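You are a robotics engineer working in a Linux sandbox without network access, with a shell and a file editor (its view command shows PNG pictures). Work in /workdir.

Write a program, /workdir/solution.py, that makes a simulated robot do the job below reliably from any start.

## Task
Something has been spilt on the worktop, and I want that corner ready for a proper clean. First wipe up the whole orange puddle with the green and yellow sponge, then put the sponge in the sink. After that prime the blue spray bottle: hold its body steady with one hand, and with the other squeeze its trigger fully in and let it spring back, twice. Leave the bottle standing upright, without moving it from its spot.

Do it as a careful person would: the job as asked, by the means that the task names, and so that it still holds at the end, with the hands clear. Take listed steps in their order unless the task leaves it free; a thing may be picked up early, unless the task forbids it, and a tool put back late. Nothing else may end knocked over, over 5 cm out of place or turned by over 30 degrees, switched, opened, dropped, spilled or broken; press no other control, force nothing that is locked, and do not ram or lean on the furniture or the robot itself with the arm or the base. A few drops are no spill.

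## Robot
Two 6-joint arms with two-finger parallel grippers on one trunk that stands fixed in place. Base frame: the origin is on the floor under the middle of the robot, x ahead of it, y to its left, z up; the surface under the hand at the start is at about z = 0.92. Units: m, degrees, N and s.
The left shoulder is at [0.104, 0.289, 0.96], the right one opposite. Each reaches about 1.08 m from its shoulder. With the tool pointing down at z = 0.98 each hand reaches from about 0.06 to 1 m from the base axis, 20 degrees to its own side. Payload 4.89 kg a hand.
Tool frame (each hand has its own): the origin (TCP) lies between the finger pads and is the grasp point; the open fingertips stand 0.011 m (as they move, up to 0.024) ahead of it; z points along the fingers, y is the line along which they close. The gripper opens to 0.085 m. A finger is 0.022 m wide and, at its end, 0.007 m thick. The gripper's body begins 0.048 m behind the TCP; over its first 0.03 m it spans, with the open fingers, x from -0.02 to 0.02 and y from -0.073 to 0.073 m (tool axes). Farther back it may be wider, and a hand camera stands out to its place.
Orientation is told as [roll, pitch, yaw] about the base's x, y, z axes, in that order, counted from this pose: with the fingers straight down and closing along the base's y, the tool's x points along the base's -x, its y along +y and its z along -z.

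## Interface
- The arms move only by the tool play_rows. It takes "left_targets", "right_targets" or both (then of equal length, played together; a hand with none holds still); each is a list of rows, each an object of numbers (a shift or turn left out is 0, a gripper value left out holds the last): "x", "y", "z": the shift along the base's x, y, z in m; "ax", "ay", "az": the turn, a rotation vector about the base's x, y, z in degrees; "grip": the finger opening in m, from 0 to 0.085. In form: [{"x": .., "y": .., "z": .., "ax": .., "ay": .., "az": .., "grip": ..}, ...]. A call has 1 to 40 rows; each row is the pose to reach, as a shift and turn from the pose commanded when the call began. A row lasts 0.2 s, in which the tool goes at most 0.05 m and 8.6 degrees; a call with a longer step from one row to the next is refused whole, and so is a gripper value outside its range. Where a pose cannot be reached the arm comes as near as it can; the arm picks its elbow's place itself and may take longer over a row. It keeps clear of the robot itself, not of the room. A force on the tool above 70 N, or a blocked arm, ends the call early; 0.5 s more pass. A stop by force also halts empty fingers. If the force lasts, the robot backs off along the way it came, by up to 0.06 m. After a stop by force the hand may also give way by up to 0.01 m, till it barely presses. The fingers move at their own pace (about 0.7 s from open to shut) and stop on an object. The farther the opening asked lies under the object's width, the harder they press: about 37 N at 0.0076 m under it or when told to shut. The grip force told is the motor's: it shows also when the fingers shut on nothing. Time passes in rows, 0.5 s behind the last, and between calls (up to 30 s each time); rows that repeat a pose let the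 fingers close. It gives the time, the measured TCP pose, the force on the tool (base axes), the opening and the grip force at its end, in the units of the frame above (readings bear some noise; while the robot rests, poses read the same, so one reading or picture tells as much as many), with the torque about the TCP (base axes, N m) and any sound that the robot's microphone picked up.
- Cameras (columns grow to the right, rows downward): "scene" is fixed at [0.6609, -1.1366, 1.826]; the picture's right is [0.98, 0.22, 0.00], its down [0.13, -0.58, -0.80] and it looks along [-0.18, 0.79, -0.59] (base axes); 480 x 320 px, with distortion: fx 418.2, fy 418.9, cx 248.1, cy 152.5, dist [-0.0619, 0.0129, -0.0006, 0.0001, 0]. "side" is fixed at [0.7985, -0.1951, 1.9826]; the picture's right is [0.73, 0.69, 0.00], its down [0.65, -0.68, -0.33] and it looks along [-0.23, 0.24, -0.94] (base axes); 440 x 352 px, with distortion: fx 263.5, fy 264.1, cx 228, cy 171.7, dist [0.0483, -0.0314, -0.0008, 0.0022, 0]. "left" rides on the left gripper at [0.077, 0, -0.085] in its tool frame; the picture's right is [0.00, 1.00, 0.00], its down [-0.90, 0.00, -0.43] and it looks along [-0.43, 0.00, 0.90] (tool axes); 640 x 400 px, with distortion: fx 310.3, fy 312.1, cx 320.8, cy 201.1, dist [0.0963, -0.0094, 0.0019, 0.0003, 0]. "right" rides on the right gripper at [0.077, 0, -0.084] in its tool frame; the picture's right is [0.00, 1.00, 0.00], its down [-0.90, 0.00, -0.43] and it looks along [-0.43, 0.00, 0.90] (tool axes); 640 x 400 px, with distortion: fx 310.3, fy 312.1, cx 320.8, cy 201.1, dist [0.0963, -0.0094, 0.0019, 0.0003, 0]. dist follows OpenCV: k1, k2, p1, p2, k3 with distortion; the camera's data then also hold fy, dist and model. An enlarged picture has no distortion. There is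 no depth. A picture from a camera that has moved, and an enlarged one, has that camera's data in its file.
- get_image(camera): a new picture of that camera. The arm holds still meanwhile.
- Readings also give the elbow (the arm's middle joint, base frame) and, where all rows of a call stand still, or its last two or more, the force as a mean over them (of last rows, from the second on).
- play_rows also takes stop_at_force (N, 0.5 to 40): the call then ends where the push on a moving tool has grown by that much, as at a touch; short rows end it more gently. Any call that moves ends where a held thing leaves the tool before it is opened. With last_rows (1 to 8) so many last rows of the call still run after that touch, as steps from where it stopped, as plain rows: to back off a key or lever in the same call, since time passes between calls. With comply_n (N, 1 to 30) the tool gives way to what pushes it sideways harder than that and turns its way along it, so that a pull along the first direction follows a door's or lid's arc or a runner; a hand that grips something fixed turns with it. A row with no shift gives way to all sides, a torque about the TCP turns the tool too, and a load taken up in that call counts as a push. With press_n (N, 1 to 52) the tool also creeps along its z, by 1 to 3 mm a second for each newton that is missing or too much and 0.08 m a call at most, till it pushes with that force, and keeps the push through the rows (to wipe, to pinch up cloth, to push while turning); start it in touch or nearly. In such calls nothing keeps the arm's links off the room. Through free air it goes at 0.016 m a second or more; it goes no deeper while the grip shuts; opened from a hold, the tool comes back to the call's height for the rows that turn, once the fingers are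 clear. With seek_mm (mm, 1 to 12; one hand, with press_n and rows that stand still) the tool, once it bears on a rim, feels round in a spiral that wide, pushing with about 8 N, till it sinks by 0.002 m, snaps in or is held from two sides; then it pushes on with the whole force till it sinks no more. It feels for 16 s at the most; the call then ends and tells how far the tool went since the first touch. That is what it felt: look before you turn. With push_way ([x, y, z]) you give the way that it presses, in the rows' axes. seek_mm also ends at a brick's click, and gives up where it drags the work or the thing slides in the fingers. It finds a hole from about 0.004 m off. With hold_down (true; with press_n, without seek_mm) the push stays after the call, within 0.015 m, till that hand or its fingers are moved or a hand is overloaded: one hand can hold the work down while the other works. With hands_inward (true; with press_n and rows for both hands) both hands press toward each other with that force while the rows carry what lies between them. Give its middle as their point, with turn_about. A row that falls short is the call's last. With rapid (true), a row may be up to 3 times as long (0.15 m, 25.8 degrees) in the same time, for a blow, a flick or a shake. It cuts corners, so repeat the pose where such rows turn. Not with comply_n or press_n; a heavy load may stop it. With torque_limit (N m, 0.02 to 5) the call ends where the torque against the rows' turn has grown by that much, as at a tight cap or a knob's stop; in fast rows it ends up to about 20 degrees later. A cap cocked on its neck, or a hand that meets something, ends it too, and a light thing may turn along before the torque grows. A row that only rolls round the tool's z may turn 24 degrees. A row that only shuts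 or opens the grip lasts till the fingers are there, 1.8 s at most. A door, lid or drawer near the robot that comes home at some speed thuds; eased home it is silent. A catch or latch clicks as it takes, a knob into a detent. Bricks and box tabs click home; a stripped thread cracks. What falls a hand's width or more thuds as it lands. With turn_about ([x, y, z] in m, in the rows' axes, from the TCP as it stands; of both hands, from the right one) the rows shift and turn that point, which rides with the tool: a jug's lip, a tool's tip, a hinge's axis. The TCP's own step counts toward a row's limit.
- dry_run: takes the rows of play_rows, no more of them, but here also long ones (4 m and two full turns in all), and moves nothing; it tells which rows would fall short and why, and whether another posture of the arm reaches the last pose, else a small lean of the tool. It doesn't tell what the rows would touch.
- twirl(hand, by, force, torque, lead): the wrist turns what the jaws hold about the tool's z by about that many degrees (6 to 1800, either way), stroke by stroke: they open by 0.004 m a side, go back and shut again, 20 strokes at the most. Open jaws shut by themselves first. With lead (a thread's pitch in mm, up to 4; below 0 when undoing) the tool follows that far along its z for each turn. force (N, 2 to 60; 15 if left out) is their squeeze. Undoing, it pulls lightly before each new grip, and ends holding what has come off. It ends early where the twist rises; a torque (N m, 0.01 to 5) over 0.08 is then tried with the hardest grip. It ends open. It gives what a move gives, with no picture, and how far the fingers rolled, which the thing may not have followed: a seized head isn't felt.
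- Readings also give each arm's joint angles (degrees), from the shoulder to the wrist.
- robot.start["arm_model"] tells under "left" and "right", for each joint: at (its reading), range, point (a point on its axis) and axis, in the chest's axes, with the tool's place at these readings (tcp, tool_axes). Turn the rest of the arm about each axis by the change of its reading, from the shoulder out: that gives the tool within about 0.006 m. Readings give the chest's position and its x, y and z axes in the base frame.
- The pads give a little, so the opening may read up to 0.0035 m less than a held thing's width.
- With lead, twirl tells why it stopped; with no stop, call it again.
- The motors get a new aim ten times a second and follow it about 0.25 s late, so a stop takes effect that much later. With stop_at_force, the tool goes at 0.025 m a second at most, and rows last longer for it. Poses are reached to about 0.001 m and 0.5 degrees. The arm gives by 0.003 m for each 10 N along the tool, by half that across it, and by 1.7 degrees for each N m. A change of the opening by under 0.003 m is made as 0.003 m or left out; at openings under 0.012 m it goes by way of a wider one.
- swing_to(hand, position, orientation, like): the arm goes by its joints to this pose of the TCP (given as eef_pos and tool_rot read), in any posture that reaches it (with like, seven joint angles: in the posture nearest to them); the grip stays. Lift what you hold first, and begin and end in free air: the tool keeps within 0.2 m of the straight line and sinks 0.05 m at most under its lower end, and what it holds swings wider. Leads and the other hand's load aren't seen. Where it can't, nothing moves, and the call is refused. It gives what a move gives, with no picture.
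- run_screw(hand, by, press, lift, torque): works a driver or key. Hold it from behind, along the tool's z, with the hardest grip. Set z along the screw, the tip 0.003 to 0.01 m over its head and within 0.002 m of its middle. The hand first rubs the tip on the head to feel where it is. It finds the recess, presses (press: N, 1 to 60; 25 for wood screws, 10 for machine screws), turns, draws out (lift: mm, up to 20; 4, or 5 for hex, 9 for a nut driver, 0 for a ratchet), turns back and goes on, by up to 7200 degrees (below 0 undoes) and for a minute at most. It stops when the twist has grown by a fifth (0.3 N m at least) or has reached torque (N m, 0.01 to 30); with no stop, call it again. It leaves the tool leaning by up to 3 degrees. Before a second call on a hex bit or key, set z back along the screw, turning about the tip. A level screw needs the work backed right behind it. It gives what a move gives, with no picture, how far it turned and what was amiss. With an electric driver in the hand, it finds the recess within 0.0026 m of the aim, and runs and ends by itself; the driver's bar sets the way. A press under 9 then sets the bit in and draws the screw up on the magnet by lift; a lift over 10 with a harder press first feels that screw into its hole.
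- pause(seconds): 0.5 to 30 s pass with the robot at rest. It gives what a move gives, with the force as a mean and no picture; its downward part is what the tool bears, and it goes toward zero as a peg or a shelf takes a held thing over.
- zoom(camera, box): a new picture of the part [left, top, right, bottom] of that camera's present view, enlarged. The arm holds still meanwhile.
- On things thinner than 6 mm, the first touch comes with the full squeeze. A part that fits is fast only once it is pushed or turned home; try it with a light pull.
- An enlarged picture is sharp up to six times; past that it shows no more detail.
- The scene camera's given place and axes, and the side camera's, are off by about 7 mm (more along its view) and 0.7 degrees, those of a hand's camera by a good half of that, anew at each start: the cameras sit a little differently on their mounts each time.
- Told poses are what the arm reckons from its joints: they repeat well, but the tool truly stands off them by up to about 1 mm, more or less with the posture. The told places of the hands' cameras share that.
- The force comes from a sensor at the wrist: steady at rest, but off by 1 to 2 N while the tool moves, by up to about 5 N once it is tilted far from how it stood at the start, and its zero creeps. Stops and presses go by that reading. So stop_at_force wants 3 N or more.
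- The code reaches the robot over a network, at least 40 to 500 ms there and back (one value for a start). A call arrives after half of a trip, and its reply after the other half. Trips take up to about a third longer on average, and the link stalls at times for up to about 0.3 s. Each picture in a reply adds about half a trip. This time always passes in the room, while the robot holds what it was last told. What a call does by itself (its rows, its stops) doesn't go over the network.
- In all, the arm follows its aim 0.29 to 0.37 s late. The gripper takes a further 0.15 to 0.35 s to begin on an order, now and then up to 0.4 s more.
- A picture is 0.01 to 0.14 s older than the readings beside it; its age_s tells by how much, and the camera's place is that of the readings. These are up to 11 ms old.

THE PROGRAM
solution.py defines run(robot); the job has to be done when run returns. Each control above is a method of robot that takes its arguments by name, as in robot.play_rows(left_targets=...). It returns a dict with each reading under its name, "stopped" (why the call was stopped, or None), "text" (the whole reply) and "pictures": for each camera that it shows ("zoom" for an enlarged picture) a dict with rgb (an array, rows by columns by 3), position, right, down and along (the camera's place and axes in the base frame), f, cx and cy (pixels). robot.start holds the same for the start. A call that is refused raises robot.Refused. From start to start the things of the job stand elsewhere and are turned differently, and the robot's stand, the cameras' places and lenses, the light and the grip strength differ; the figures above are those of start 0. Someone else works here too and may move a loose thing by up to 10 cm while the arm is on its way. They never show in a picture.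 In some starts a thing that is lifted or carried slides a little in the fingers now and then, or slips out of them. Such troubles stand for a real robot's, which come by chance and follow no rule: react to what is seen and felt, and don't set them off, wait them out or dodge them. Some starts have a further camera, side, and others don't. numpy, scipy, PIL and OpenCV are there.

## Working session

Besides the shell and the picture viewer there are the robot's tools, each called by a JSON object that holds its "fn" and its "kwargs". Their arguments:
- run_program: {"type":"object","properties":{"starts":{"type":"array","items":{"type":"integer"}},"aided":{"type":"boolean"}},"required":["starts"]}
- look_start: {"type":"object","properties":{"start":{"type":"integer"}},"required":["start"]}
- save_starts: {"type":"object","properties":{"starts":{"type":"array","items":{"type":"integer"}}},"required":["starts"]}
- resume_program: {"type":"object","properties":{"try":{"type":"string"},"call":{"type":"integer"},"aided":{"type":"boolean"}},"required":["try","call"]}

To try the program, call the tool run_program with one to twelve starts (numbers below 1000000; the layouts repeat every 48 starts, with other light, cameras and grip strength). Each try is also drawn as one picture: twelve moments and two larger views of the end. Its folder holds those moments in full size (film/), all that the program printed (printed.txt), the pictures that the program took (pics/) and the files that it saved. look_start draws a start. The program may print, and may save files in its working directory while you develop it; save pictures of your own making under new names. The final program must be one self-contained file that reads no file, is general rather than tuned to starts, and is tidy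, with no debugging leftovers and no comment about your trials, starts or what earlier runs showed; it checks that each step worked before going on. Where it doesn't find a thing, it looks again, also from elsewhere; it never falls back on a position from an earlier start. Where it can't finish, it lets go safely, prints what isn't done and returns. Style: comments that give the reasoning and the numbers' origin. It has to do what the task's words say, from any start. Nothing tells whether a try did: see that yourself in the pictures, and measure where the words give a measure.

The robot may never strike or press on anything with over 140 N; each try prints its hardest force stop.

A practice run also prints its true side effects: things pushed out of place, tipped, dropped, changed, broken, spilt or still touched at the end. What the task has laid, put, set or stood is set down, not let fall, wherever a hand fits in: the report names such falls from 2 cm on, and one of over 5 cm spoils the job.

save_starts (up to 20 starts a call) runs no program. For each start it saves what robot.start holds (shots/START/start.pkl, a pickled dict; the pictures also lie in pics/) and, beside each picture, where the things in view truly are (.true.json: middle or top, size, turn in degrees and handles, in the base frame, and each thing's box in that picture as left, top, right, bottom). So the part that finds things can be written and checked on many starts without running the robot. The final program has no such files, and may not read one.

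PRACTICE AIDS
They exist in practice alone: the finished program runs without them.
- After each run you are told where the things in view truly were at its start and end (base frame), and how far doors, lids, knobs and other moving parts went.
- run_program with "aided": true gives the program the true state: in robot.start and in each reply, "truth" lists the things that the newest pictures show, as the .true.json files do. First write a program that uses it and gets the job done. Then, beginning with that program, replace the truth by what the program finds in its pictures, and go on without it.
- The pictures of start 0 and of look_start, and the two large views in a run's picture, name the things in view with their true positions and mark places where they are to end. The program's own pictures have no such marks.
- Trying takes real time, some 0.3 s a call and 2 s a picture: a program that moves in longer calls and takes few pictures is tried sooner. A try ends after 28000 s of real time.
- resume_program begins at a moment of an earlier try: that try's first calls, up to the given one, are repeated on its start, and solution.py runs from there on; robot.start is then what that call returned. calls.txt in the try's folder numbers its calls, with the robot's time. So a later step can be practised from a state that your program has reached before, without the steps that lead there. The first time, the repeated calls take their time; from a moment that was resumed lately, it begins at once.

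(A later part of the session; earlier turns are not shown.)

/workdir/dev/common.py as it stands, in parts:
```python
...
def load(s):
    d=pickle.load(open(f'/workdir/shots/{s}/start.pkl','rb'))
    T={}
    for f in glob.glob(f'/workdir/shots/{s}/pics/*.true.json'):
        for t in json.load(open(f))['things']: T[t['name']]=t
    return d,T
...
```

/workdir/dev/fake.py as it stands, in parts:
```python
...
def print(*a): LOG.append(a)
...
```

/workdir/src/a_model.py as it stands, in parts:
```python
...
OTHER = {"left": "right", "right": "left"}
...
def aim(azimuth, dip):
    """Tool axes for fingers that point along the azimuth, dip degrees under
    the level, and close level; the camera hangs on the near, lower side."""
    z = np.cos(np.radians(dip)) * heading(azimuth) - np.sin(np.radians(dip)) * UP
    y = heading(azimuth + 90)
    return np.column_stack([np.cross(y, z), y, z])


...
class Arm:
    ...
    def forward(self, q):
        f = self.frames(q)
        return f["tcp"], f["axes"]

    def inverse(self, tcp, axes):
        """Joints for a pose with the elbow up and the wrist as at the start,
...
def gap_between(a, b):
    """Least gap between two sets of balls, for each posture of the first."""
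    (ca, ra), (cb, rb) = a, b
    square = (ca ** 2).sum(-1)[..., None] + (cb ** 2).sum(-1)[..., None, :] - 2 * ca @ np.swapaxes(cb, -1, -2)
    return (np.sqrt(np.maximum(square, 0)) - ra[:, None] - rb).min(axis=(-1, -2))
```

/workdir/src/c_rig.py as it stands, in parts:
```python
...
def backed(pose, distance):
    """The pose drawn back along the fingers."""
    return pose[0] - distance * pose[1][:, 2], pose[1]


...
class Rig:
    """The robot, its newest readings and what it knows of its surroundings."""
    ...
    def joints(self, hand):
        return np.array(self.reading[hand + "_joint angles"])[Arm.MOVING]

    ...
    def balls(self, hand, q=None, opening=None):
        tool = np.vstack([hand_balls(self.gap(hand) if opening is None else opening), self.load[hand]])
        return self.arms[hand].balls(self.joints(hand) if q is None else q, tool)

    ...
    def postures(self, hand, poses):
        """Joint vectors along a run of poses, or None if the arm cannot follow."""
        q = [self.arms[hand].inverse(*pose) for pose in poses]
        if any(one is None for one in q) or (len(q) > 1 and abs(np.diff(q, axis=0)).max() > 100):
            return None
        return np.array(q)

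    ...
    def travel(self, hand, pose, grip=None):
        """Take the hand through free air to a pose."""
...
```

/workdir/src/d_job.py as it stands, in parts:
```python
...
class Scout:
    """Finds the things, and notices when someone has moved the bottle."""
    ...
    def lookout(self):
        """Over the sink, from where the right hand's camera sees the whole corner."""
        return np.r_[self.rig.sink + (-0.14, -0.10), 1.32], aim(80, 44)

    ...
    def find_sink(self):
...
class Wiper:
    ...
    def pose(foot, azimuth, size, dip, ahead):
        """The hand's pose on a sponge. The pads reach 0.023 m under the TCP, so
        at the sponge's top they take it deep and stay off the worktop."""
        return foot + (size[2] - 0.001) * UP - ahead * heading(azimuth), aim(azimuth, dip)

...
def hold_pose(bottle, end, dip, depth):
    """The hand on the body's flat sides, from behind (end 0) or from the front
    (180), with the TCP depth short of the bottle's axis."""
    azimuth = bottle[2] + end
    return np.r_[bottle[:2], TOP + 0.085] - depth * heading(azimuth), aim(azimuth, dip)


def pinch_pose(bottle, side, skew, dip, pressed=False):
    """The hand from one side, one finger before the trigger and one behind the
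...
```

```bash
cd /workdir && for f in dev/fake.py dev/common.py dev/x5.py dev/x_log.py dev/spy.py dev/v.py dev/t4.py dev/build.sh; do echo "#### $f"; cat $f; done; ls runs; ls shots | head -60 | tr '\n' ' '; cat dev/fake0.txt | cut -c1-220
```

```text
#### dev/fake.py
"""Kinematic stand-in for the robot: true places instead of vision; checks planners."""
from common import *
import sys,time
for f in ('a_model','b_vision','c_rig','d_job'): exec(open('/workdir/src/%s.py'%f).read())
LOG=[]
def note(*a): LOG.append(a)
def true_sponge(T):
    c=np.array(T['sponge']['corners'])[:,:2]; e=[c[1]-c[0],c[3]-c[0],c[2]-c[0]]; e.sort(key=np.linalg.norm)
    return np.array(T['sponge']['centre']),wrap(bearing(e[1]),180)
class W: pass
class FakeRobot:
    class Refused(Exception): pass
    def __init__(s,n,seed=0):
        d,T=load(n); s.start=d; s.r={k:v for k,v in d.items() if k!='pictures'}; s.arms={h:Arm(h,d) for h in HANDS}
        s.sink=np.array(T['sink']['top'][:2]); s.bottle=true_bottle(T); c,y=true_sponge(T); s.sponge=Sponge(np.r_[c[:2],TOP],y,SPONGE)
        g=np.random.default_rng(seed*100+n)
        s.centre=s.sink+(-0.161,0.634)
        if seed:
            for _ in range(1000):
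                b=s.bottle+np.r_[g.uniform(0.03,0.1)*heading(g.uniform(0,360))[:2],g.uniform(-30,30)]*(seed%2)
                sp=Sponge(s.sponge.foot+g.uniform(0.03,0.1)*heading(g.uniform(0,360))*(1-seed%2),y+g.uniform(-30,30),SPONGE); P=sp.pieces()[0][1]
                ok=lambda P:(P[:,0]>s.sink[0]-0.29).all() and (P[:,1]>s.sink[1]+0.27).all() and box_distance(P[:,None]-np.r_[s.sink,0],FITTINGS[:,0],FITTINGS[:,1]).min()>0.02
                if ok(P) and ok(bottle_pieces(b)[0][1]) and bottle_distance(P,b).min()>0.02 and bottle_distance(np.r_[s.centre,TOP+0.01],b)>0.05: s.bottle,s.sponge=b,sp; break
        s.cells=Spill(s.sink).cells; s.puddle=(np.linalg.norm((s.cells[...,:2]-s.centre)/(0.044,0.05),axis=-1)<1)&(bottle_distance(s.cells+0.01*UP,s.bottle)>0)
        s.area=s.puddle.sum(); s.held=None; s.t=0; s.pics=0; s.strokes=0; s.minb=1; s.high=0; s.base={h:View(d['pictures'][h]) for h in HANDS}; s.p0={h:s.pose(h) for h in HANDS}; s.hb=None; s.bottle0=s.bottle.copy(); s.far=0
    def pose(s,h): return np.array(s.r[h+'_eef_pos']),Rotation.from_euler('xyz',s.r[h+'_tool_rot'],degrees=True).as_matrix()*[-1,1,-1]
    def pause(s,seconds): s.t+=seconds; return dict(s.r)
    def play_rows(s,left_targets=None,right_targets=None,**o):
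        h='left' if left_targets else 'right'; rows=left_targets or right_targets; assert len(rows)<=40
        p0,R0=s.pose(h); pp,RR=p0,R0; s.t+=0.2*len(rows)+0.7; s.r['stopped']=None; qq=np.array(s.r[h+'_joint angles'])[Arm.MOVING]
        s.strokes+='press_n' in o
        for r in rows:
            p=p0+[r.get(k,0) for k in 'xyz']; R=Rotation.from_rotvec([r.get('a'+k,0) for k in 'xyz'],degrees=True).as_matrix()@R0
            assert np.linalg.norm(p-pp)<0.05 and np.degrees(Rotation.from_matrix(R@RR.T).magnitude())<8.6,'step'
            q=s.arms[h].inverse(p,R)
            if q is None: LOG.append(('!unreachable',h,p.round(2).tolist())); q=qq
            if abs(q-qq).max()>25: LOG.append(('!jump',h,(q-qq).round().tolist()))
            pp,RR,qq=p,R,q; s.r[h+'_eef_pos']=p; s.r[h+'_tool_rot']=Rotation.from_matrix(R*[-1,1,-1]).as_euler('xyz',degrees=True); s.r[h+'_joint angles']=np.insert(q,2,0)
            if 'grip' in r:
                g=r['grip']; s.r[h+'_finger_gap']=g; s.r[h+'_gripper_force']=0
                if g>0.06:
                    if h=='left': s.held=None
                    if s.hb and s.hb[0]==h: s.hb=None
                elif np.linalg.norm(p-s.sponge.foot)<0.05: s.held=((s.sponge.foot-p)@R); s.r[h+'_gripper_force']=10
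                else:
                    s.r[h+'_finger_gap']=0.056 if p[2]<1.07 else 0.052; s.r[h+'_gripper_force']=28
                    if p[2]<1.07: s.hb=(h,(np.r_[s.bottle[:2],TOP]-p)@R,s.bottle[2]-bearing(R[:,1]))
            if s.hb and s.hb[0]==h:
                s.bottle=np.r_[(p+R@s.hb[1])[:2],s.hb[2]+bearing(R[:,1])]; s.far=max(s.far,np.linalg.norm((s.bottle-s.bottle0)[:2]))
            if h=='left' and s.held is not None:
                s.sponge=Sponge(p+R@s.held,bearing(R[:,1])-90,SPONGE); s.high=max(s.high,s.sponge.foot[2]-TOP)
                if 'press_n' in o: s.puddle&=~(abs(((s.cells-s.sponge.foot)@yawed(s.sponge.yaw))[...,:2])<SPONGE[:2]/2).all(-1)
            C,rad,part=s.arms[h].balls(q,hand_balls(s.r[h+'_finger_gap'])); s.minb=min(s.minb,(bottle_distance(C,s.bottle)-rad)[0][part<FINGER].min())
        return dict(s.r)
def look(self,camera,bare=False):
    R=self.robot; R.pics+=1
    if camera not in HANDS: return R.base['left']
    v=R.base[camera].carried(R.p0[camera],R.pose(camera))
    centres, radii, _ = zip(*map(self.balls, HANDS))
    v=v.behind_balls(np.hstack(centres)[0], np.hstack(radii) + 0.002)
    return v
Rig.look=look
def take_in(self,view,bottle):
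    R=W.R; view=view.behind(bottle_pieces(bottle)+R.sponge.pieces(),1); _,seen=view.sample(view.free,self.cells)
    self.orange|=seen&R.puddle; self.seen|=seen
Spill.take_in=take_in
mounting_error=lambda *a: np.zeros(3)
find_sink=lambda v: W.R.sink
find_bottle=lambda v,s,lead=0: W.R.bottle.copy()
follow_bottle=lambda v,g,turn=8: W.R.bottle.copy()
def find_sponge(v,s):
    sp=W.R.sponge; return Sponge(np.r_[sp.foot[:2],BASIN_FLOOR if sp.foot[2]<0.8 else TOP],sp.yaw,sp.size)
trigger_angle=lambda v,b: None
_print=print
def print(*a): LOG.append(a)
def trial(n,seed=0):
    LOG.clear(); R=W.R=FakeRobot(n,seed); t=time.time(); run(R)
    L=[l for l in LOG if l[0] not in('pump','released','moved')]
    _print(n,seed,'t%3d pics%d strokes%d left%.1f%% minb%.3f high%.2f far%.3f cpu%.0f'%(R.t,R.pics,R.strokes,100*R.puddle.sum()/R.area,R.minb,R.high,R.far,time.time()-t),*[' '.join(map(str,l)) for l in L[:8]],sep=' | ',flush=True)
if __name__=='__main__':
    seed=int(sys.argv[1])
    for n in (map(int,sys.argv[2:]) if sys.argv[2:] else starts()): trial(n,seed)
#### dev/common.py
import pickle, json, glob, os, numpy as np
def load(s):
    d=pickle.load(open(f'/workdir/shots/{s}/start.pkl','rb'))
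    T={}
    for f in glob.glob(f'/workdir/shots/{s}/pics/*.true.json'):
        for t in json.load(open(f))['things']: T[t['name']]=t
    return d,T
def starts():
    return sorted(int(x) for x in os.listdir('/workdir/shots') if os.path.exists(f'/workdir/shots/{x}/start.pkl'))
import cv2
def project(p,P):
    P=np.asarray(P,float).reshape(-1,3)-p['position']
    x=P@p['right'];y=P@p['down'];z=P@p['along']
    x=x/z;y=y/z
    d=p.get('dist')
    if d is not None:
        k1,k2,p1,p2,k3=d; r2=x*x+y*y; g=1+k1*r2+k2*r2*r2+k3*r2**3
        x,y=x*g+2*p1*x*y+p2*(r2+2*x*x), y*g+p1*(r2+2*y*y)+2*p2*x*y
    return np.c_[p['f']*x+p['cx'],p.get('fy',p['f'])*y+p['cy']],z
def ortho(p,x0,x1,y0,y1,z,res):
    xs=np.arange(x1,x0,-res); ys=np.arange(y1,y0,-res)
    X,Y=np.meshgrid(xs,ys,indexing='ij')
    uv,d=project(p,np.c_[X.ravel(),Y.ravel(),np.full(X.size,z)])
    uv[d<0.02]=-10
    uv=uv.reshape(X.shape+(2,)).astype(np.float32)
    return cv2.remap(p['rgb'],uv[...,0],uv[...,1],cv2.INTER_LINEAR),xs,ys
from PIL import Image, ImageDraw
def rectify(p,O,U,V,u0,u1,v0,v1,res,grid=0.01,lab=0.02):
    us=np.arange(u0,u1,res); vs=np.arange(v1,v0,-res)
    UU,VV=np.meshgrid(us,vs)
    P=np.array(O)+UU[...,None]*np.array(U)+VV[...,None]*np.array(V)
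    uv,d=project(p,P); uv=uv.reshape(UU.shape+(2,)).astype(np.float32)
    a=cv2.remap(p['rgb'],uv[...,0],uv[...,1],cv2.INTER_CUBIC)
    a=(255*(a/255.)**0.7).astype(np.uint8)
    im=Image.fromarray(a); D=ImageDraw.Draw(im,'RGBA')
    for u in np.arange(np.ceil(u0/grid),u1/grid)*grid:
        x=(u-u0)/res; D.line([(x,0),(x,im.height)],fill=(255,255,0,60))
        if abs(u/lab-round(u/lab))<1e-3: D.text((x+1,0),'%d'%round(u*1000),fill='red')
    for v in np.arange(np.ceil(v0/grid),v1/grid)*grid:
        y=(v1-v)/res; D.line([(0,y),(im.width,y)],fill=(255,255,0,60))
        if abs(v/lab-round(v/lab))<1e-3: D.text((0,y),'%d'%round(v*1000),fill='red')
    return im
def hcat(ims):
    o=Image.new('RGB',(sum(i.width for i in ims),max(i.height for i in ims))); x=0
    for i in ims:o.paste(i,(x,0));x+=i.width
    return o
def vcat(ims):
    o=Image.new('RGB',(max(i.width for i in ims),sum(i.height for i in ims))); x=0
    for i in ims:o.paste(i,(0,x));x+=i.height
    return o
def ray(p,u,v):
    K=np.array([[p['f'],0,p['cx']],[0,p.get('fy',p['f']),p['cy']],[0,0,1]])
    x,y=cv2.undistortPoints(np.array([[[u,v]]],float),K,p.get('dist',np.zeros(5)))[0,0]
    d=x*p['right']+y*p['down']+p['along']; return np.array(p['position']),d/np.linalg.norm(d)
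def tri(rays):
    A=sum(np.eye(3)-np.outer(d,d) for o,d in rays); b=sum((np.eye(3)-np.outer(d,d))@o for o,d in rays)
    return np.linalg.solve(A,b)
def hit(r,ax,val):
    o,d=r; return o+d*(val-o[ax])/d[ax]
def true_bottle(T):
    b=T['glass cleaner spray']; yaw=b['yaw']+180; a=np.radians(yaw)
    return np.array([b['centre'][0]-0.003*np.cos(a),b['centre'][1]-0.003*np.sin(a),(yaw+180)%360-180])
#### dev/x5.py


def note(*a):
    with open('log.txt','a') as f: print(*[np.round(x,4).tolist() if isinstance(x,(np.ndarray,float)) else x for x in a],file=f)
def rows_to(rig,h,poses):
    tcp,axes=rig.pose(h); out=[]
    for p,R in poses:
        t=Rotation.from_matrix(R@axes.T).as_rotvec(degrees=True); out.append(dict(zip(("x","y","z","ax","ay","az"),map(float,np.r_[p-tcp,t]))))
    return out
def partgap(rig,h,q):
    C,r,p=rig.balls(h,q); D,s,o=rig.balls(OTHER[h]); G=np.linalg.norm(C[0][:,None]-D[0],axis=-1)-r[:,None]-s
    i,j=np.unravel_index(G.argmin(),G.shape)
    T=(box_distance(C[0][:,None],TRUNK[:,0],TRUNK[:,1])-r[:,None]); k,l=np.unravel_index(T.argmin(),T.shape)
    return round(G[i,j],3),int(p[i]),int(o[j]),'trunk',round(T[k,l],3),int(p[k]),int(l)
def run(robot):
    rig=Rig(robot); sc=Scout(rig); sc.find_sink(); rig.bottle=b=np.array([0.544,0.221,177.])
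    rig.travel('right',sc.lookout())
    rig.travel('left',backed(pinch_pose(b,90,0,10),0.12))
    note('left',rig.joints('left'))
    first=True
    for dip in (24,40):
      for d in (0,0.03,0.06,0.09,0.12,0.15):
        pose=backed(hold_pose(b,180,dip,0.022),d); q=rig.arms['right'].inverse(*pose)
        if q is None: continue
        r=robot.dry_run(right_targets=rows_to(rig,'right',between(rig.pose('right'),pose,0.1,20)[1:]))
        if first: note({k:v for k,v in r.items()}); first=False
        note(dip,d,q,partgap(rig,'right',q),r['text'][:700])
    g=np.random.default_rng(1); n=0
    while n<40:
        pose=(g.uniform((0.25,0.0,1.0),(0.6,0.45,1.35)),aim(g.uniform(-30,120),g.uniform(10,90))); q=rig.arms['right'].inverse(*pose)
        if q is None: continue
        pg=partgap(rig,'right',q)
        if not -0.01<min(pg[0],pg[4])<0.07: continue
        n+=1
        r=robot.dry_run(right_targets=rows_to(rig,'right',[pose]))
        note(pg,r['text'][:400].replace('\n',' '))
#### dev/x_log.py


import pickle, sys, time
def note(*a):
    with open('log.txt','a') as f: print(*[np.round(x,4).tolist() if isinstance(x,(np.ndarray,float)) else x for x in a],file=f)
class Spy:
    def __init__(s,r): s.r=r; s.start=r.start; s.Refused=r.Refused; s.last={}; s.reading=r.start; s.shots=[]; s.truth(r.start)
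    def truth(s,r):
        for t in r.get('truth') or []:
            if t['name']=='sponge':
                c=np.array(t['corners'])[:,:2]; e=sorted([c[1]-c[0],c[3]-c[0],c[2]-c[0]],key=np.linalg.norm); v=(t['centre'],round(wrap(bearing(e[1]),180)),t['top_z'])
            elif t['name']=='glass cleaner spray':
                y=t['yaw']+180; v=((np.array(t['centre'])-0.003*heading(y)).round(3).tolist(),wrap(y),t['tilt'])
            elif 'trigger' in t['name']: v=t['now']
            else: continue
            if s.last.get(t['name'])!=v: note('        TRUE',t['name'],v); s.last[t['name']]=v
    def who(s):
        f=sys._getframe(2); n=[]
        while f and len(n)<3:
            if f.f_code.co_name not in('play','<lambda>','<listcomp>','<genexpr>'): n.append(f.f_code.co_name)
            f=f.f_back
        return '<'.join(n)
    def tell(s,r,hs,w):
        s.reading=r
        for h in hs: note('%6.1f'%r['t'],w,h,r[h+'_eef_pos'],r[h+'_tool_rot'],'F',r[h+'_ft_force'],'gap',r[h+'_finger_gap'],r[h+'_gripper_force'],r['stopped'] or '',*[(k,r[k]) for k in r if 'sound' in k])
        return r
    def play_rows(s,**k): return s.tell(s.r.play_rows(**k),[h for h in HANDS if h+'_targets' in k],s.who())
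    def pause(s,**k): return s.tell(s.r.pause(**k),HANDS,s.who())
    def get_image(s,camera):
        r=s.r.get_image(camera=camera); note('    pic',len(s.shots),camera,s.who()); s.truth(r)
        p=dict(r['pictures'][camera]); p.update(camera=camera,truth=r.get('truth'),reading={k:v for k,v in s.reading.items() if k not in('pictures','truth')}); s.shots.append(p)
        return r
def _spy(name,show):
    f=globals()[name]
    def g(*a,**k):
        r=f(*a,**k); note('        '+name,None if r is None else show(r)); return r
    globals()[name]=g
for _n in ('find_sink','find_bottle','follow_bottle','mounting_error'): _spy(_n,lambda r:np.round(r,4).tolist())
_spy('find_sponge',lambda r:(r.foot.round(4).tolist(),round(wrap(r.yaw,180)),r.size.tolist()))
_tidy=Spill.tidy
def _t(s): _tidy(s); note('        spill mm2',4*int(s.orange.sum()),'site',4*int(s.site.sum()),'unseen',4*int((s.site&~s.seen).sum()))
Spill.tidy=_t
_run=run
def run(robot):
    s=Spy(robot)
    try: _run(s)
    finally: pickle.dump({'start':robot.start,'shots':s.shots},open('spy.pkl','wb'))
#### dev/spy.py
from v import *
import sys
def spy(tag):
    D=pickle.load(open(sorted(glob.glob('/workdir/runs/*%s/spy.pkl'%tag))[-1],'rb')); r=Fake(); r.start=D['start']; return Rig(r),D['shots']
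if __name__=='__main__':
    rig,S=spy(sys.argv[1]); ims=[]
    for a in sys.argv[2:]:
        i=int(a.rstrip('p')); p=S[i]
        im=paint(view(rig,p,p['camera']),p['rgb']) if a.endswith('p') else Image.fromarray(p['rgb'])
        im=im.resize((640,400)); ImageDraw.Draw(im).text((4,4),a+' '+p['camera'],fill='yellow'); ims.append(im)
    vcat([hcat(ims[i:i+3]) for i in range(0,len(ims),3)]).save('/workdir/dev/a.png')
#### dev/v.py
from common import *
import time
for f in ('a_model','b_vision','c_rig'): exec(open('/workdir/src/%s.py'%f).read())
class Fake: pass
def rig_for(s):
    d,T=load(s); r=Fake(); r.start=d; return Rig(r),d,T
def view(rig,p,camera,reading=None,bare=False):
    rig.reading=reading or p.get('reading') or rig.robot.start
    rig.robot.get_image=lambda camera:{'pictures':{camera:p}}
    return rig.look(camera,bare)
def cam(n): return {'l':'left','r':'right'}.get(n[0],n)
def runs(tag='008'):
    for f in sorted(glob.glob('/workdir/runs/%s*/shots.pkl'%tag)):
        s=int(f.split('start')[1].split('/')[0]); yield s,pickle.load(open(f,'rb'))
def true_sponge(T):
    c=np.array(T['sponge']['corners'])[:,:2]; e=[c[1]-c[0],c[3]-c[0],c[2]-c[0]]; e.sort(key=np.linalg.norm)
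    return np.array(T['sponge']['centre']),wrap(bearing(e[1]),180)
def paint(v,rgb,pieces=None):
    o=(rgb*0.6).astype(np.uint8)
    for m,c in ((v.blue,(0,0,255)),(v.teal,(0,255,255)),(v.green,(0,255,0)),(v.yellow,(255,255,0))): o[m]=c
    o[~v.free]=o[~v.free]//2+np.array((60,0,0),np.uint8)
    if pieces:
        w,k=v.draw(pieces); e=cv2.morphologyEx(k,cv2.MORPH_GRADIENT,np.ones((2,2)))>0; o[w][e]=(255,80,80)
    return Image.fromarray(o)
#### dev/t4.py
from v import *
def err(p,b): return None if p is None else (((p-b)[:2]*1000).round().tolist(),round(wrap(p[2]-b[2])))
for s,S in runs():
    rig,d,T=rig_for(s); sink=np.array(T['sink']['top'][:2]); b=true_bottle(T); c,yaw=true_sponge(T)
    V={n:view(rig,p,cam(n)) for n,p in S.items()}
    k=find_sink([V['r1']]); vs=[V[n] for n in ('l1','l2','r2')]
    p=find_bottle(vs,k); sp=find_sponge([v.behind(bottle_pieces(p),3) for v in vs],k)
    M=Spill(k)
    for n in ('l1','l2'): M.take_in(V[n],p)
    M.tidy(); P=M.cells[M.orange]
    print(s,'sink',((k-sink)*1000).round(),'bottle',err(p,b),err(follow_bottle([V['r2']],b),b),'sponge',err(np.r_[sp.foot[:2],sp.yaw],np.r_[c[:2],yaw]),'puddle',(P.mean(0)[:2]-sink).round(3),np.ptp(P,axis=0)[:2].round(3),len(P)*4,M.unseen(p).sum())
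for s,S in runs('007'):
    rig,d,T=rig_for(s); print(rig.mounting)
    for n in list(S)[:12]:
        TT={t['name']:t for t in S[n]['truth']}; b=true_bottle(TT); h='right' if n in('preH','H','held') else 'left'
        v=view(rig,S[n],h); vb=view(rig,S[n],h,bare=True)
        print(n,err(follow_bottle([v],b+(0.005,-0.005,5)),b),err(follow_bottle([v],b+(0.005,-0.005,0),0),b),'trigger',trigger_angle(vb,b),TT.get('glass cleaner spray trigger',{}).get('now'))
#### dev/build.sh
#!/bin/bash
cd /workdir; cat src/a_model.py src/b_vision.py src/c_rig.py src/d_job.py "$@" > solution.py
004_start0
005_start1
006_start1
007_start1
008_start13
008_start14
008_start15
008_start2
008_start23
008_start27
008_start31
008_start36
008_start4
008_start44
008_start7
008_start8
009_start0
009_start14
010_start0
0 1 10 11 12 13 14 15 16 17 18 19 2 20 21 22 23 24 25 26 27 28 29 3 30 31 32 33 34 35 36 37 38 4 40 41 42 43 44 45 46 47 5 6 7 8 9 0 | 0 | t131 pics30 strokes2 left0.0% minb0.011 high0.22 far0.000 cpu6 | plan ('left', (180, 24, 0.022), (-90, 0, 10)) | All done.
1 | 0 | t133 pics30 strokes2 left0.0% minb0.010 high0.14 far0.000 cpu4 | plan ('right', (0, 40, 0.022), (-90, 0, 20)) | All done.
2 | 0 | t 80 pics15 strokes2 left0.0% minb0.038 high0.13 far0.000 cpu3 | plan None | Stopping: the two hands cannot both reach the bottle. | Not done: prime the bottle and leave it on its spot.
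3 | 0 | t156 pics37 strokes2 left0.0% minb0.011 high0.22 far0.000 cpu5 | plan ('left', (0, 24, 0.022), (-90, 0, 30)) | Looking again: the left hand has no free way to [0.64 0.32 1.05]. | plan ('left', (0, 24, 0.022), (-9
4 | 0 | t 81 pics14 strokes3 left0.0% minb0.086 high0.12 far0.000 cpu3 | Stopping: the hand has no room in the sink. | Not done: put the sponge in the sink; prime the bottle and leave it on its spot.
5 | 0 | t146 pics30 strokes2 left0.0% minb0.012 high0.18 far0.000 cpu5 | plan ('left', (180, 24, 0.022), (-90, 0, 10)) | All done.
6 | 0 | t148 pics31 strokes3 left0.0% minb0.011 high0.14 far0.000 cpu5 | plan ('right', (0, 24, 0.022), (-90, 0, 20)) | All done.
7 | 0 | t148 pics30 strokes2 left0.0% minb0.012 high0.12 far0.000 cpu4 | plan ('right', (0, 24, 0.022), (90, 0, 20)) | All done.
8 | 0 | t135 pics30 strokes2 left0.0% minb0.012 high0.14 far0.000 cpu4 | plan ('right', (180, 24, 0.042), (90, 0, 20)) | All done.
9 | 0 | t146 pics30 strokes2 left0.0% minb0.012 high0.17 far0.000 cpu4 | plan ('left', (0, 24, 0.022), (-90, 0, 20)) | All done.
10 | 0 | t133 pics30 strokes2 left0.0% minb0.012 high0.22 far0.000 cpu6 | plan ('right', (0, 24, 0.022), (-90, 0, 20)) | All done.
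11 | 0 | t 66 pics13 strokes2 left0.0% minb0.090 high0.12 far0.000 cpu3 | Stopping: the hand has no room in the sink. | Not done: put the sponge in the sink; prime the bottle and leave it on its spot.
12 | 0 | t136 pics31 strokes2 left0.0% minb0.009 high0.12 far0.000 cpu4 | plan ('left', (0, 24, 0.022), (90, 0, 20)) | All done.
13 | 0 | t 68 pics13 strokes2 left0.0% minb0.066 high0.12 far0.000 cpu3 | Stopping: the hand has no room in the sink. | Not done: put the sponge in the sink; prime the bottle and leave it on its spot.
14 | 0 | t255 pics41 strokes9 left0.0% minb0.011 high0.12 far0.000 cpu9 | plan ('right', (180, 24, 0.022), (-90, 0, 30)) | All done.
15 | 0 | t129 pics30 strokes2 left0.0% minb0.004 high0.12 far0.000 cpu4 | plan ('left', (180, 24, 0.022), (-90, -10, 20)) | All done.
16 | 0 | t159 pics54 strokes2 left0.0% minb0.074 high0.18 far0.000 cpu7 | plan ('right', (0, 24, 0.022), (90, 0, 20)) | Looking again: the right hand has no free way to [0.52 0.37 1.05]. | plan ('right', (0, 24, 0.022), 
17 | 0 | t153 pics30 strokes2 left0.0% minb0.012 high0.12 far0.000 cpu4 | plan ('right', (0, 24, 0.022), (-90, 0, 20)) | All done.
18 | 0 | t156 pics31 strokes2 left0.0% minb0.012 high0.35 far0.000 cpu6 | plan ('left', (180, 24, 0.022), (-90, 0, 10)) | All done.
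19 | 0 | t130 pics30 strokes2 left0.0% minb0.012 high0.13 far0.000 cpu4 | plan ('right', (180, 24, 0.022), (90, 0, 10)) | All done.
20 | 0 | t148 pics30 strokes2 left0.0% minb0.012 high0.13 far0.000 cpu4 | plan ('left', (180, 24, 0.022), (-90, 0, 10)) | All done.
21 | 0 | t 74 pics14 strokes2 left0.0% minb0.027 high0.12 far0.000 cpu3 | Stopping: the hand has no room in the sink. | Not done: put the sponge in the sink; prime the bottle and leave it on its spot.
22 | 0 | t141 pics30 strokes2 left0.0% minb0.010 high0.14 far0.000 cpu4 | plan ('right', (180, 24, 0.022), (90, 0, 20)) | All done.
23 | 0 | t 80 pics13 strokes2 left0.0% minb0.028 high0.12 far0.000 cpu3 | Stopping: the hand has no room in the sink. | Not done: put the sponge in the sink; prime the bottle and leave it on its spot.
24 | 0 | t 70 pics13 strokes2 left0.0% minb0.014 high0.12 far0.000 cpu3 | Stopping: the hand has no room in the sink. | Not done: put the sponge in the sink; prime the bottle and leave it on its spot.
25 | 0 | t149 pics37 strokes2 left0.0% minb0.007 high0.40 far0.000 cpu8 | Looking again: the left hand has no free way to [0.55 0.51 1.01]. | plan ('left', (0, 24, 0.022), (90, 0, 20)) | All done.
26 | 0 | t133 pics30 strokes2 left0.0% minb0.012 high0.25 far0.000 cpu6 | plan ('right', (180, 24, 0.022), (90, 0, 20)) | All done.
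27 | 0 | t153 pics31 strokes3 left0.0% minb0.012 high0.15 far0.000 cpu4 | plan ('right', (0, 24, 0.022), (-90, 0, 20)) | All done.
28 | 0 | t134 pics30 strokes2 left0.0% minb0.012 high0.14 far0.000 cpu4 | plan ('right', (0, 24, 0.022), (-90, 0, 20)) | All done.
29 | 0 | t138 pics30 strokes2 left0.0% minb0.012 high0.16 far0.000 cpu5 | plan ('left', (0, 24, 0.022), (90, 0, 20)) | All done.
30 | 0 | t149 pics31 strokes3 left0.0% minb0.006 high0.12 far0.000 cpu4 | plan ('left', (180, 24, 0.022), (-90, 0, 20)) | All done.
31 | 0 | t 75 pics15 strokes2 left0.0% minb0.087 high0.13 far0.000 cpu3 | plan None | Stopping: the two hands cannot both reach the bottle. | Not done: prime the bottle and leave it on its spot.
32 | 0 | t145 pics30 strokes2 left0.0% minb-0.003 high0.33 far0.000 cpu5 | plan ('left', (0, 24, 0.022), (-90, -20, 20)) | All done.
33 | 0 | t135 pics30 strokes2 left0.0% minb0.011 high0.14 far0.000 cpu5 | plan ('left', (0, 30, 0.032), (90, 0, 30)) | All done.
34 | 0 | t 76 pics16 strokes2 left0.0% minb0.029 high0.15 far0.000 cpu3 | plan None | Stopping: the two hands cannot both reach the bottle. | Not done: prime the bottle and leave it on its spot.
35 | 0 | t 66 pics13 strokes2 left0.0% minb0.127 high0.12 far0.000 cpu3 | Stopping: the hand has no room in the sink. | Not done: put the sponge in the sink; prime the bottle and leave it on its spot.
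36 | 0 | t171 pics55 strokes3 left0.0% minb0.010 high0.12 far0.000 cpu9 | plan ('right', (0, 30, 0.022), (90, 0, 30)) | Looking again: the right hand has no free way to [0.3  0.3  1.07]. | plan ('right', (0, 30, 0.022), 
37 | 0 | t134 pics30 strokes2 left0.0% minb0.012 high0.15 far0.000 cpu4 | plan ('right', (180, 24, 0.022), (90, 0, 20)) | All done.
38 | 0 | t132 pics30 strokes2 left0.0% minb0.012 high0.12 far0.000 cpu4 | plan ('left', (180, 24, 0.022), (-90, 0, 10)) | All done.
40 | 0 | t156 pics31 strokes3 left0.0% minb0.010 high0.21 far0.000 cpu8 | plan ('left', (180, 24, 0.022), (-90, 0, 10)) | All done.
41 | 0 | t145 pics37 strokes2 left0.0% minb0.011 high0.41 far0.000 cpu7 | Looking again: the left hand has no free way to [0.52 0.48 1.01]. | plan ('left', (0, 24, 0.022), (90, 0, 30)) | All done.
42 | 0 | t136 pics31 strokes2 left0.0% minb0.012 high0.16 far0.000 cpu5 | plan ('right', (180, 24, 0.022), (90, 0, 20)) | All done.
43 | 0 | t135 pics30 strokes2 left0.0% minb0.012 high0.14 far0.000 cpu4 | plan ('right', (180, 24, 0.022), (90, 0, 20)) | All done.
44 | 0 | t149 pics30 strokes2 left0.0% minb0.012 high0.15 far0.000 cpu4 | plan ('right', (180, 24, 0.022), (90, 0, 20)) | All done.
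45 | 0 | t153 pics31 strokes3 left0.0% minb0.015 high0.17 far0.000 cpu4 | plan ('left', (0, 50, 0.042), (-90, 0, 20)) | All done.
46 | 0 | t133 pics30 strokes2 left0.0% minb0.012 high0.14 far0.000 cpu5 | plan ('left', (180, 24, 0.022), (-90, 0, 10)) | All done.
47 | 0 | t131 pics30 strokes2 left0.0% minb0.004 high0.19 far0.000 cpu5 | plan ('right', (180, 24, 0.022), (90, 10, 20)) | All done.
```

```bash
cd /workdir && cat runs/010_start0/log.txt | cut -c1-330; ls runs/010_start0 runs/009_start0; cat shots/2/pics/000_scene.true.json | python3 -c "
import json,sys
for t in json.load(sys.stdin)['things']: print(t)" | cut -c1-400
```

```text
left [-33.2, 11.4, 92.0, 30.0, 37.2, -166.8]
{'stopped': None, 'text': 'every row is in reach', 'every row is in reach': '', 'truth': [{'name': 'sponge', 'centre': [0.408, 0.108, 0.936], 'corners': [[0.46, 0.124, 0.923], [0.413, 0.162, 0.923], [0.356, 0.092, 0.949], [0.403, 0.054, 0.923]], 'top_z': 0.952}, {'name': 'sink', 'top': [0.614, -0.253, 0.736], 'size': [0.44, 0.34
24 0 [58.6305, 44.7125, 81.46, 173.0349, 143.4974, 36.9871] (np.float64(0.05), 2, 0, 'trunk', np.float64(0.07), 1, 0) every row is in reach
24 0.03 [60.682, 42.4143, 83.2411, 170.5345, 144.9702, 39.4311] (np.float64(0.027), 2, 0, 'trunk', np.float64(0.059), 1, 0) every row is in reach
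24 0.06 [62.7933, 40.1914, 84.7232, 167.5579, 146.4309, 42.1371] (np.float64(0.009), 2, 0, 'trunk', np.float64(0.051), 1, 0) every row is in reach
24 0.09 [64.9604, 38.0462, 85.9008, 164.0718, 147.864, 45.1346] (np.float64(-0.004), 2, 0, 'trunk', np.float64(0.048), 1, 0) right hand would fall short: row 7 (row 7: the arm would meet the robot's body; short by 0.012 m and 2.0 degrees; no clear posture reaches the last pose from here; it does with the tool turned by [1.0, 15.
24 0.12 [67.1785, 35.9853, 86.7622, 160.0408, 149.2516, 48.4529] (np.float64(-0.009), 2, 0, 'trunk', np.float64(0.05), 1, 0) right hand would fall short: row 7 (row 7: the arm would meet the robot's body; short by 0.023 m and 3.0 degrees; no clear posture reaches the last pose from here; it does with the tool turned by [1.0, 15.
24 0.15 [69.4419, 34.0204, 87.2894, 155.4302, 150.5733, 52.1194] (np.float64(-0.009), 2, 0, 'trunk', np.float64(0.056), 1, 0) right hand would fall short: row 7 (row 7: the arm would meet the robot's body; short by 0.034 m and 5.0 degrees; no clear posture reaches the last pose from here; it does with the tool turned by [1.0, 15
40 0 [56.0532, 38.4462, 79.6072, 149.5554, 131.071, 46.991] (np.float64(0.079), 2, 0, 'trunk', np.float64(0.081), 1, 0) every row is in reach
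40 0.03 [57.7, 36.05, 80.2943, 146.5961, 131.9162, 48.878] (np.float64(0.058), 2, 0, 'trunk', np.float64(0.076), 1, 0) every row is in reach
40 0.06 [59.3918, 33.7938, 80.6512, 143.3562, 132.7516, 50.8684] (np.float64(0.04), 2, 0, 'trunk', np.float64(0.074), 1, 0) every row is in reach
40 0.09 [61.1272, 31.6914, 80.6742, 139.8423, 133.5716, 52.9652] (np.float64(0.023), 2, 0, 'trunk', np.float64(0.076), 1, 0) every row is in reach
40 0.12 [62.9041, 29.7578, 80.3583, 136.0614, 134.3704, 55.1707] (np.float64(0.012), 2, 0, 'trunk', np.float64(0.08), 1, 0) every row is in reach
40 0.15 [64.72, 28.0096, 79.6967, 132.0213, 135.1417, 57.486] (np.float64(0.006), 2, 0, 'trunk', np.float64(0.087), 1, 0) right hand would fall short: row 7 (row 7: the arm would meet the other arm; short by 0.014 m and 2.0 degrees; no clear posture reaches the last pose from here; it does with the tool turned by [7.0, 10.0, 8.0
(np.float64(0.031), 4, 4, 'trunk', np.float64(0.065), 1, 0) every row is in reach
(np.float64(0.016), 3, 4, 'trunk', np.float64(0.096), 0, 2) every row is in reach
(np.float64(0.067), 3, 1, 'trunk', np.float64(0.092), 1, 0) every row is in reach
(np.float64(0.026), 3, 4, 'trunk', np.float64(0.096), 0, 2) every row is in reach
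(np.float64(0.012), 3, 1, 'trunk', np.float64(0.052), 2, 1) right hand would fall short: row 1 (row 1: the arm would meet the other arm; short by 0.022 m and 2.0 degrees; no clear posture reaches the last pose from here; it does with the tool turned by [3.0, 28.0, 11.0] degrees about the base axes)
(np.float64(0.0), 3, 0, 'trunk', np.float64(0.096), 0, 2) every row is in reach
(np.float64(0.026), 2, 1, 'trunk', np.float64(0.072), 1, 0) every row is in reach
(np.float64(0.028), 3, 3, 'trunk', np.float64(0.079), 1, 0) every row is in reach
(np.float64(0.036), 4, 4, 'trunk', np.float64(0.096), 0, 2) every row is in reach
(np.float64(0.033), 2, 0, 'trunk', np.float64(0.096), 0, 2) right hand would fall short: row 1 (row 1: the arm would meet the robot's body; short by 0.031 m and 5.0 degrees; another posture of the arm reaches the last pose)
(np.float64(0.067), 4, 4, 'trunk', np.float64(0.096), 0, 2) every row is in reach
(np.float64(0.056), 2, 0, 'trunk', np.float64(0.08), 1, 0) right hand would fall short: row 1 (row 1: the arm would meet the robot's body; short by 0.06 m and 11.0 degrees; no clear posture reaches the last pose from here; it does with the tool turned by [-6.0, 2.0, -14.0] degrees about the base axes)
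(np.float64(0.046), 2, 1, 'trunk', np.float64(0.085), 1, 1) every row is in reach
(np.float64(0.059), 2, 1, 'trunk', np.float64(0.093), 1, 0) right hand would fall short: row 1 (row 1: the arm would meet the robot's body; short by 0.038 m and 7.0 degrees; no clear posture reaches the last pose from here; it does with the tool turned by [5.0, 14.0, 0.0] degrees about the base axes)
(np.float64(0.05), 3, 0, 'trunk', np.float64(0.096), 0, 2) every row is in reach
(np.float64(-0.0), 2, 1, 'trunk', np.float64(0.093), 1, 1) right hand would fall short: row 1 (row 1: the arm would meet the other arm; short by 0.022 m and 3.0 degrees; no clear posture reaches the last pose from here; it does with the tool turned by [6.0, 11.0, 8.0] degrees about the base axes)
(np.float64(0.116), 2, 1, 'trunk', np.float64(0.02), 2, 1) every row is in reach
(np.float64(-0.004), 3, 1, 'trunk', np.float64(0.096), 0, 2) right hand would fall short: row 1 (row 1: the arm would meet the other arm; short by 0.05 m and 6.0 degrees; no clear posture reaches the last pose from here)
(np.float64(0.002), 3, 4, 'trunk', np.float64(0.096), 0, 2) every row is in reach
(np.float64(0.013), 2, 0, 'trunk', np.float64(0.076), 1, 0) right hand would fall short: row 1 (row 1: the arm would meet the other arm; short by 0.021 m and 2.0 degrees; no clear posture reaches the last pose from here; it does with the tool turned by [4.0, 13.0, 6.0] degrees about the base axes)
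(np.float64(0.068), 3, 1, 'trunk', np.float64(0.096), 0, 2) every row is in reach
(np.float64(0.026), 4, 4, 'trunk', np.float64(0.096), 0, 2) every row is in reach
(np.float64(0.024), 3, 0, 'trunk', np.float64(0.095), 1, 0) right hand would fall short: row 1 (row 1: the arm would meet the other arm; short by 0.099 m and 4.0 degrees; no clear posture reaches the last pose from here; it does with the tool turned by [-11.0, 1.0, 10.0] degrees about the base axes)
(np.float64(0.02), 3, 0, 'trunk', np.float64(0.071), 1, 0) every row is in reach
(np.float64(0.055), 3, 4, 'trunk', np.float64(0.085), 1, 0) every row is in reach
(np.float64(0.019), 2, 1, 'trunk', np.float64(0.061), 1, 0) right hand would fall short: row 1 (row 1: the arm would meet the other arm; short by 0.04 m and 2.0 degrees; no clear posture reaches the last pose from here; it does with the tool turned by [8.0, 12.0, 5.0] degrees about the base axes)
(np.float64(0.004), 2, 0, 'trunk', np.float64(0.051), 1, 0) right hand would fall short: row 1 (row 1: the arm would meet the other arm; short by 0.051 m and 3.0 degrees; no clear posture reaches the last pose from here; it does with the tool turned by [1.0, 14.0, 6.0] degrees about the base axes)
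(np.float64(0.052), 2, 1, 'trunk', np.float64(0.085), 1, 1) every row is in reach
(np.float64(0.024), 3, 4, 'trunk', np.float64(0.096), 0, 2) every row is in reach
(np.float64(0.061), 2, 0, 'trunk', np.float64(0.066), 1, 0) every row is in reach
(np.float64(0.025), 4, 0, 'trunk', np.float64(0.096), 0, 2) every row is in reach
(np.float64(0.033), 4, 0, 'trunk', np.float64(0.09), 1, 1) every row is in reach
(np.float64(-0.0), 2, 0, 'trunk', np.float64(0.069), 1, 0) every row is in reach
(np.float64(0.038), 2, 0, 'trunk', np.float64(0.072), 1, 0) every row is in reach
(np.float64(0.018), 3, 0, 'trunk', np.float64(0.096), 0, 2) right hand would fall short: row 1 (row 1: the arm would meet the other arm; short by 0.004 m and 0.0 degrees; no clear posture reaches the last pose from here; it does with the tool turned by [1.0, 14.0, 6.0] degrees about the base axes)
(np.float64(0.033), 3, 0, 'trunk', np.float64(0.074), 1, 0) every row is in reach
(np.float64(0.029), 4, 1, 'trunk', np.float64(0.096), 0, 2) right hand would fall short: row 1 (row 1: the arm would meet the other arm; short by 0.007 m and 0.0 degrees; no clear posture reaches the last pose from here; it does with the tool turned by [0.0, 8.0, 13.0] degrees about the base axes)
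(np.float64(0.029), 4, 0, 'trunk', np.float64(0.086), 1, 1) every row is in reach
(np.float64(0.054), 3, 0, 'trunk', np.float64(0.096), 0, 2) every row is in reach
(np.float64(0.069), 4, 0, 'trunk', np.float64(0.096), 0, 2) every row is in reach
runs/009_start0:
calls.txt
film
film.png
log.txt
pics
printed.txt
solution.py
spy.pkl

runs/010_start0:
calls.txt
film
film.png
log.txt
pics
printed.txt
solution.py
{'name': 'sponge', 'centre': [0.459, 0.225, 0.936], 'corners': [[0.51, 0.242, 0.937], [0.463, 0.279, 0.923], [0.408, 0.208, 0.923], [0.455, 0.171, 0.923]], 'top_z': 0.952, 'box': [229, 134, 258, 155]}
{'name': 'sink', 'top': [0.664, -0.153, 0.736], 'size': [0.44, 0.34], 'yaw': -90.0}
{'name': 'glass cleaner spray', 'centre': [0.688, 0.534, 1.055], 'size': [0.111, 0.058, 0.27], 'yaw': -4.0, 'tilt': 0, 'foot_top_z': [0.92, 1.19], 'box': [302, 54, 329, 120]}
{'name': 'glass cleaner spray trigger', 'centre': [0.651, 0.537, 1.145], 'handles': [[0.644, 0.537, 1.14]], 'moves': 'turns', 'axis': [-0.07, -1.0, 0.0], 'pivot': [0.655, 0.536, 1.168], 'now': -0.0, 'shut_open': [0.0, 20.0], 'box': [306, 62, 310, 72]}
```

View /workdir/start0/pics/000_scene.png

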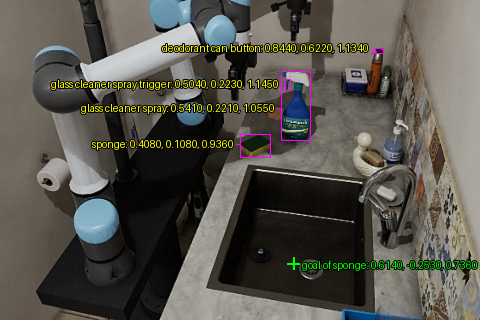

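```bash
cd /workdir && cat > dev/x6.py <<'EOF'


import pickle
def rows_to(rig,h,poses):
    tcp,axes=rig.pose(h); out=[]
    for p,R in poses:
        t=Rotation.from_matrix(R@axes.T).as_rotvec(degrees=True); out.append(dict(zip(("x","y","z","ax","ay","az"),map(float,np.r_[p-tcp,t]))))
    return out
def run(robot):
    rig=Rig(robot); sc=Scout(rig); sc.find_sink(); rig.bottle=b=np.array([0.544,0.221,177.])
    g=np.random.default_rng(2); D=[]
    def probe(h,count):
        n=0
        while n<count:
            if g.random()<0.7: pose=(g.uniform((0.15,0.0,0.98),(0.7,0.7,1.2)),aim(g.uniform(-180,180),g.uniform(10,50)))
            else: pose=(g.uniform((0.2,-0.1,0.95),(0.7,0.7,1.35)),aim(g.uniform(-180,180),g.uniform(60,98)))
            q=rig.arms[h].inverse(*pose)
            if q is None: continue
            Q=np.linspace(rig.joints(h),q,41)[1:]; P=list(zip(*rig.arms[h].forward(Q)))
            if rig.postures(h,P) is None: continue
            rows=rows_to(rig,h,P)
            if max(np.linalg.norm([r['ax'],r['ay'],r['az']]) for r in rows)>170: continue
            C,r,p=rig.balls(h,Q); O,s,_=rig.balls(OTHER[h])
            if gap_between((C,r),(O,s)).min()<-0.05 and g.random()<0.8: continue
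            try: t=robot.dry_run(**{h+'_targets':rows})['text']
            except robot.Refused as e: t='REFUSED '+str(e)
            D.append((h,Q,rig.joints(OTHER[h]),t)); n+=1
        pickle.dump({'start':robot.start,'D':D},open('dry.pkl','wb'))
    rig.travel('left',(np.array([0.35,0.7,1.36]),aim(0,98)))
    rig.travel('right',sc.lookout())
    probe('right',250); probe('left',350)
    rig.travel('left',backed(pinch_pose(b,90,0,10),0.12)); probe('right',200)
    rig.travel('left',backed(hold_pose(b,180,30,0.022),0.12)); probe('right',200); probe('left',100)
    rig.travel('right',backed(pinch_pose(b,-90,0,20),0.12)); probe('left',200); probe('right',100)
EOF
dev/build.sh dev/x6.py
```

```text
(no output)
```

{"fn": "run_program", "kwargs": {"starts": [0], "aided": true}}

```text
start 0: the program ran to its end; ended at 170 s after 1409 calls; force stops 0; side effects: sponge was laid on the spill, not wiped over it; picture: runs/011_start0/film.png
truly, at the start (base frame, m): sponge middle [0.408, 0.108, 0.936]; sink top [0.614, -0.253, 0.736], turned -90.0 degrees; glass cleaner spray middle [0.541, 0.221, 1.055], turned -3.0 degrees; glass cleaner spray trigger middle [0.504, 0.223, 1.145], turned to -0.0 degrees (shut 0.0, open 20.0); deodorant can button middle [0.844, 0.622, 1.134], slid to -0.0 (shut 0.0, open 0.003)
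truly, at the end (base frame, m): sponge middle [0.408, 0.108, 0.936]; sink top [0.614, -0.253, 0.736], turned -90.0 degrees; glass cleaner spray middle [0.541, 0.221, 1.055], turned -3.0 degrees; glass cleaner spray trigger middle [0.504, 0.223, 1.145], turned to -0.0 degrees (shut 0.0, open 20.0); china duck middle [0.82, 0.061, 0.985], turned -50.0 degrees; nail brush middle [0.827, 0.051, 0.966], turned -50.0 degrees; hand soap bottle pump middle [0.902, 0.123, 1.084], slid to -0.0 (shut 0.0, open 0.013); hand soap bottle middle [0.898, 0.128, 0.991], turned 40.0 degrees
truly, parts that move: glass cleaner spray trigger turns from 0 (shut) to 20 (open) degrees: -0 at the start, -0 to -0 on the way, -0 at the end; deodorant can button slides from 0 (shut) to 3 (open) mm: -0 at the start, -0 to -0 on the way, -0 at the end; tap spout turns from 0 (shut) to -70 (open) degrees: 0 at the start, 0 to 0 on the way, 0 at the end; hand soap bottle pump slides from 0 (shut) to 13 (open) mm: -0 at the start, -0 to -0 on the way, -0 at the end
```

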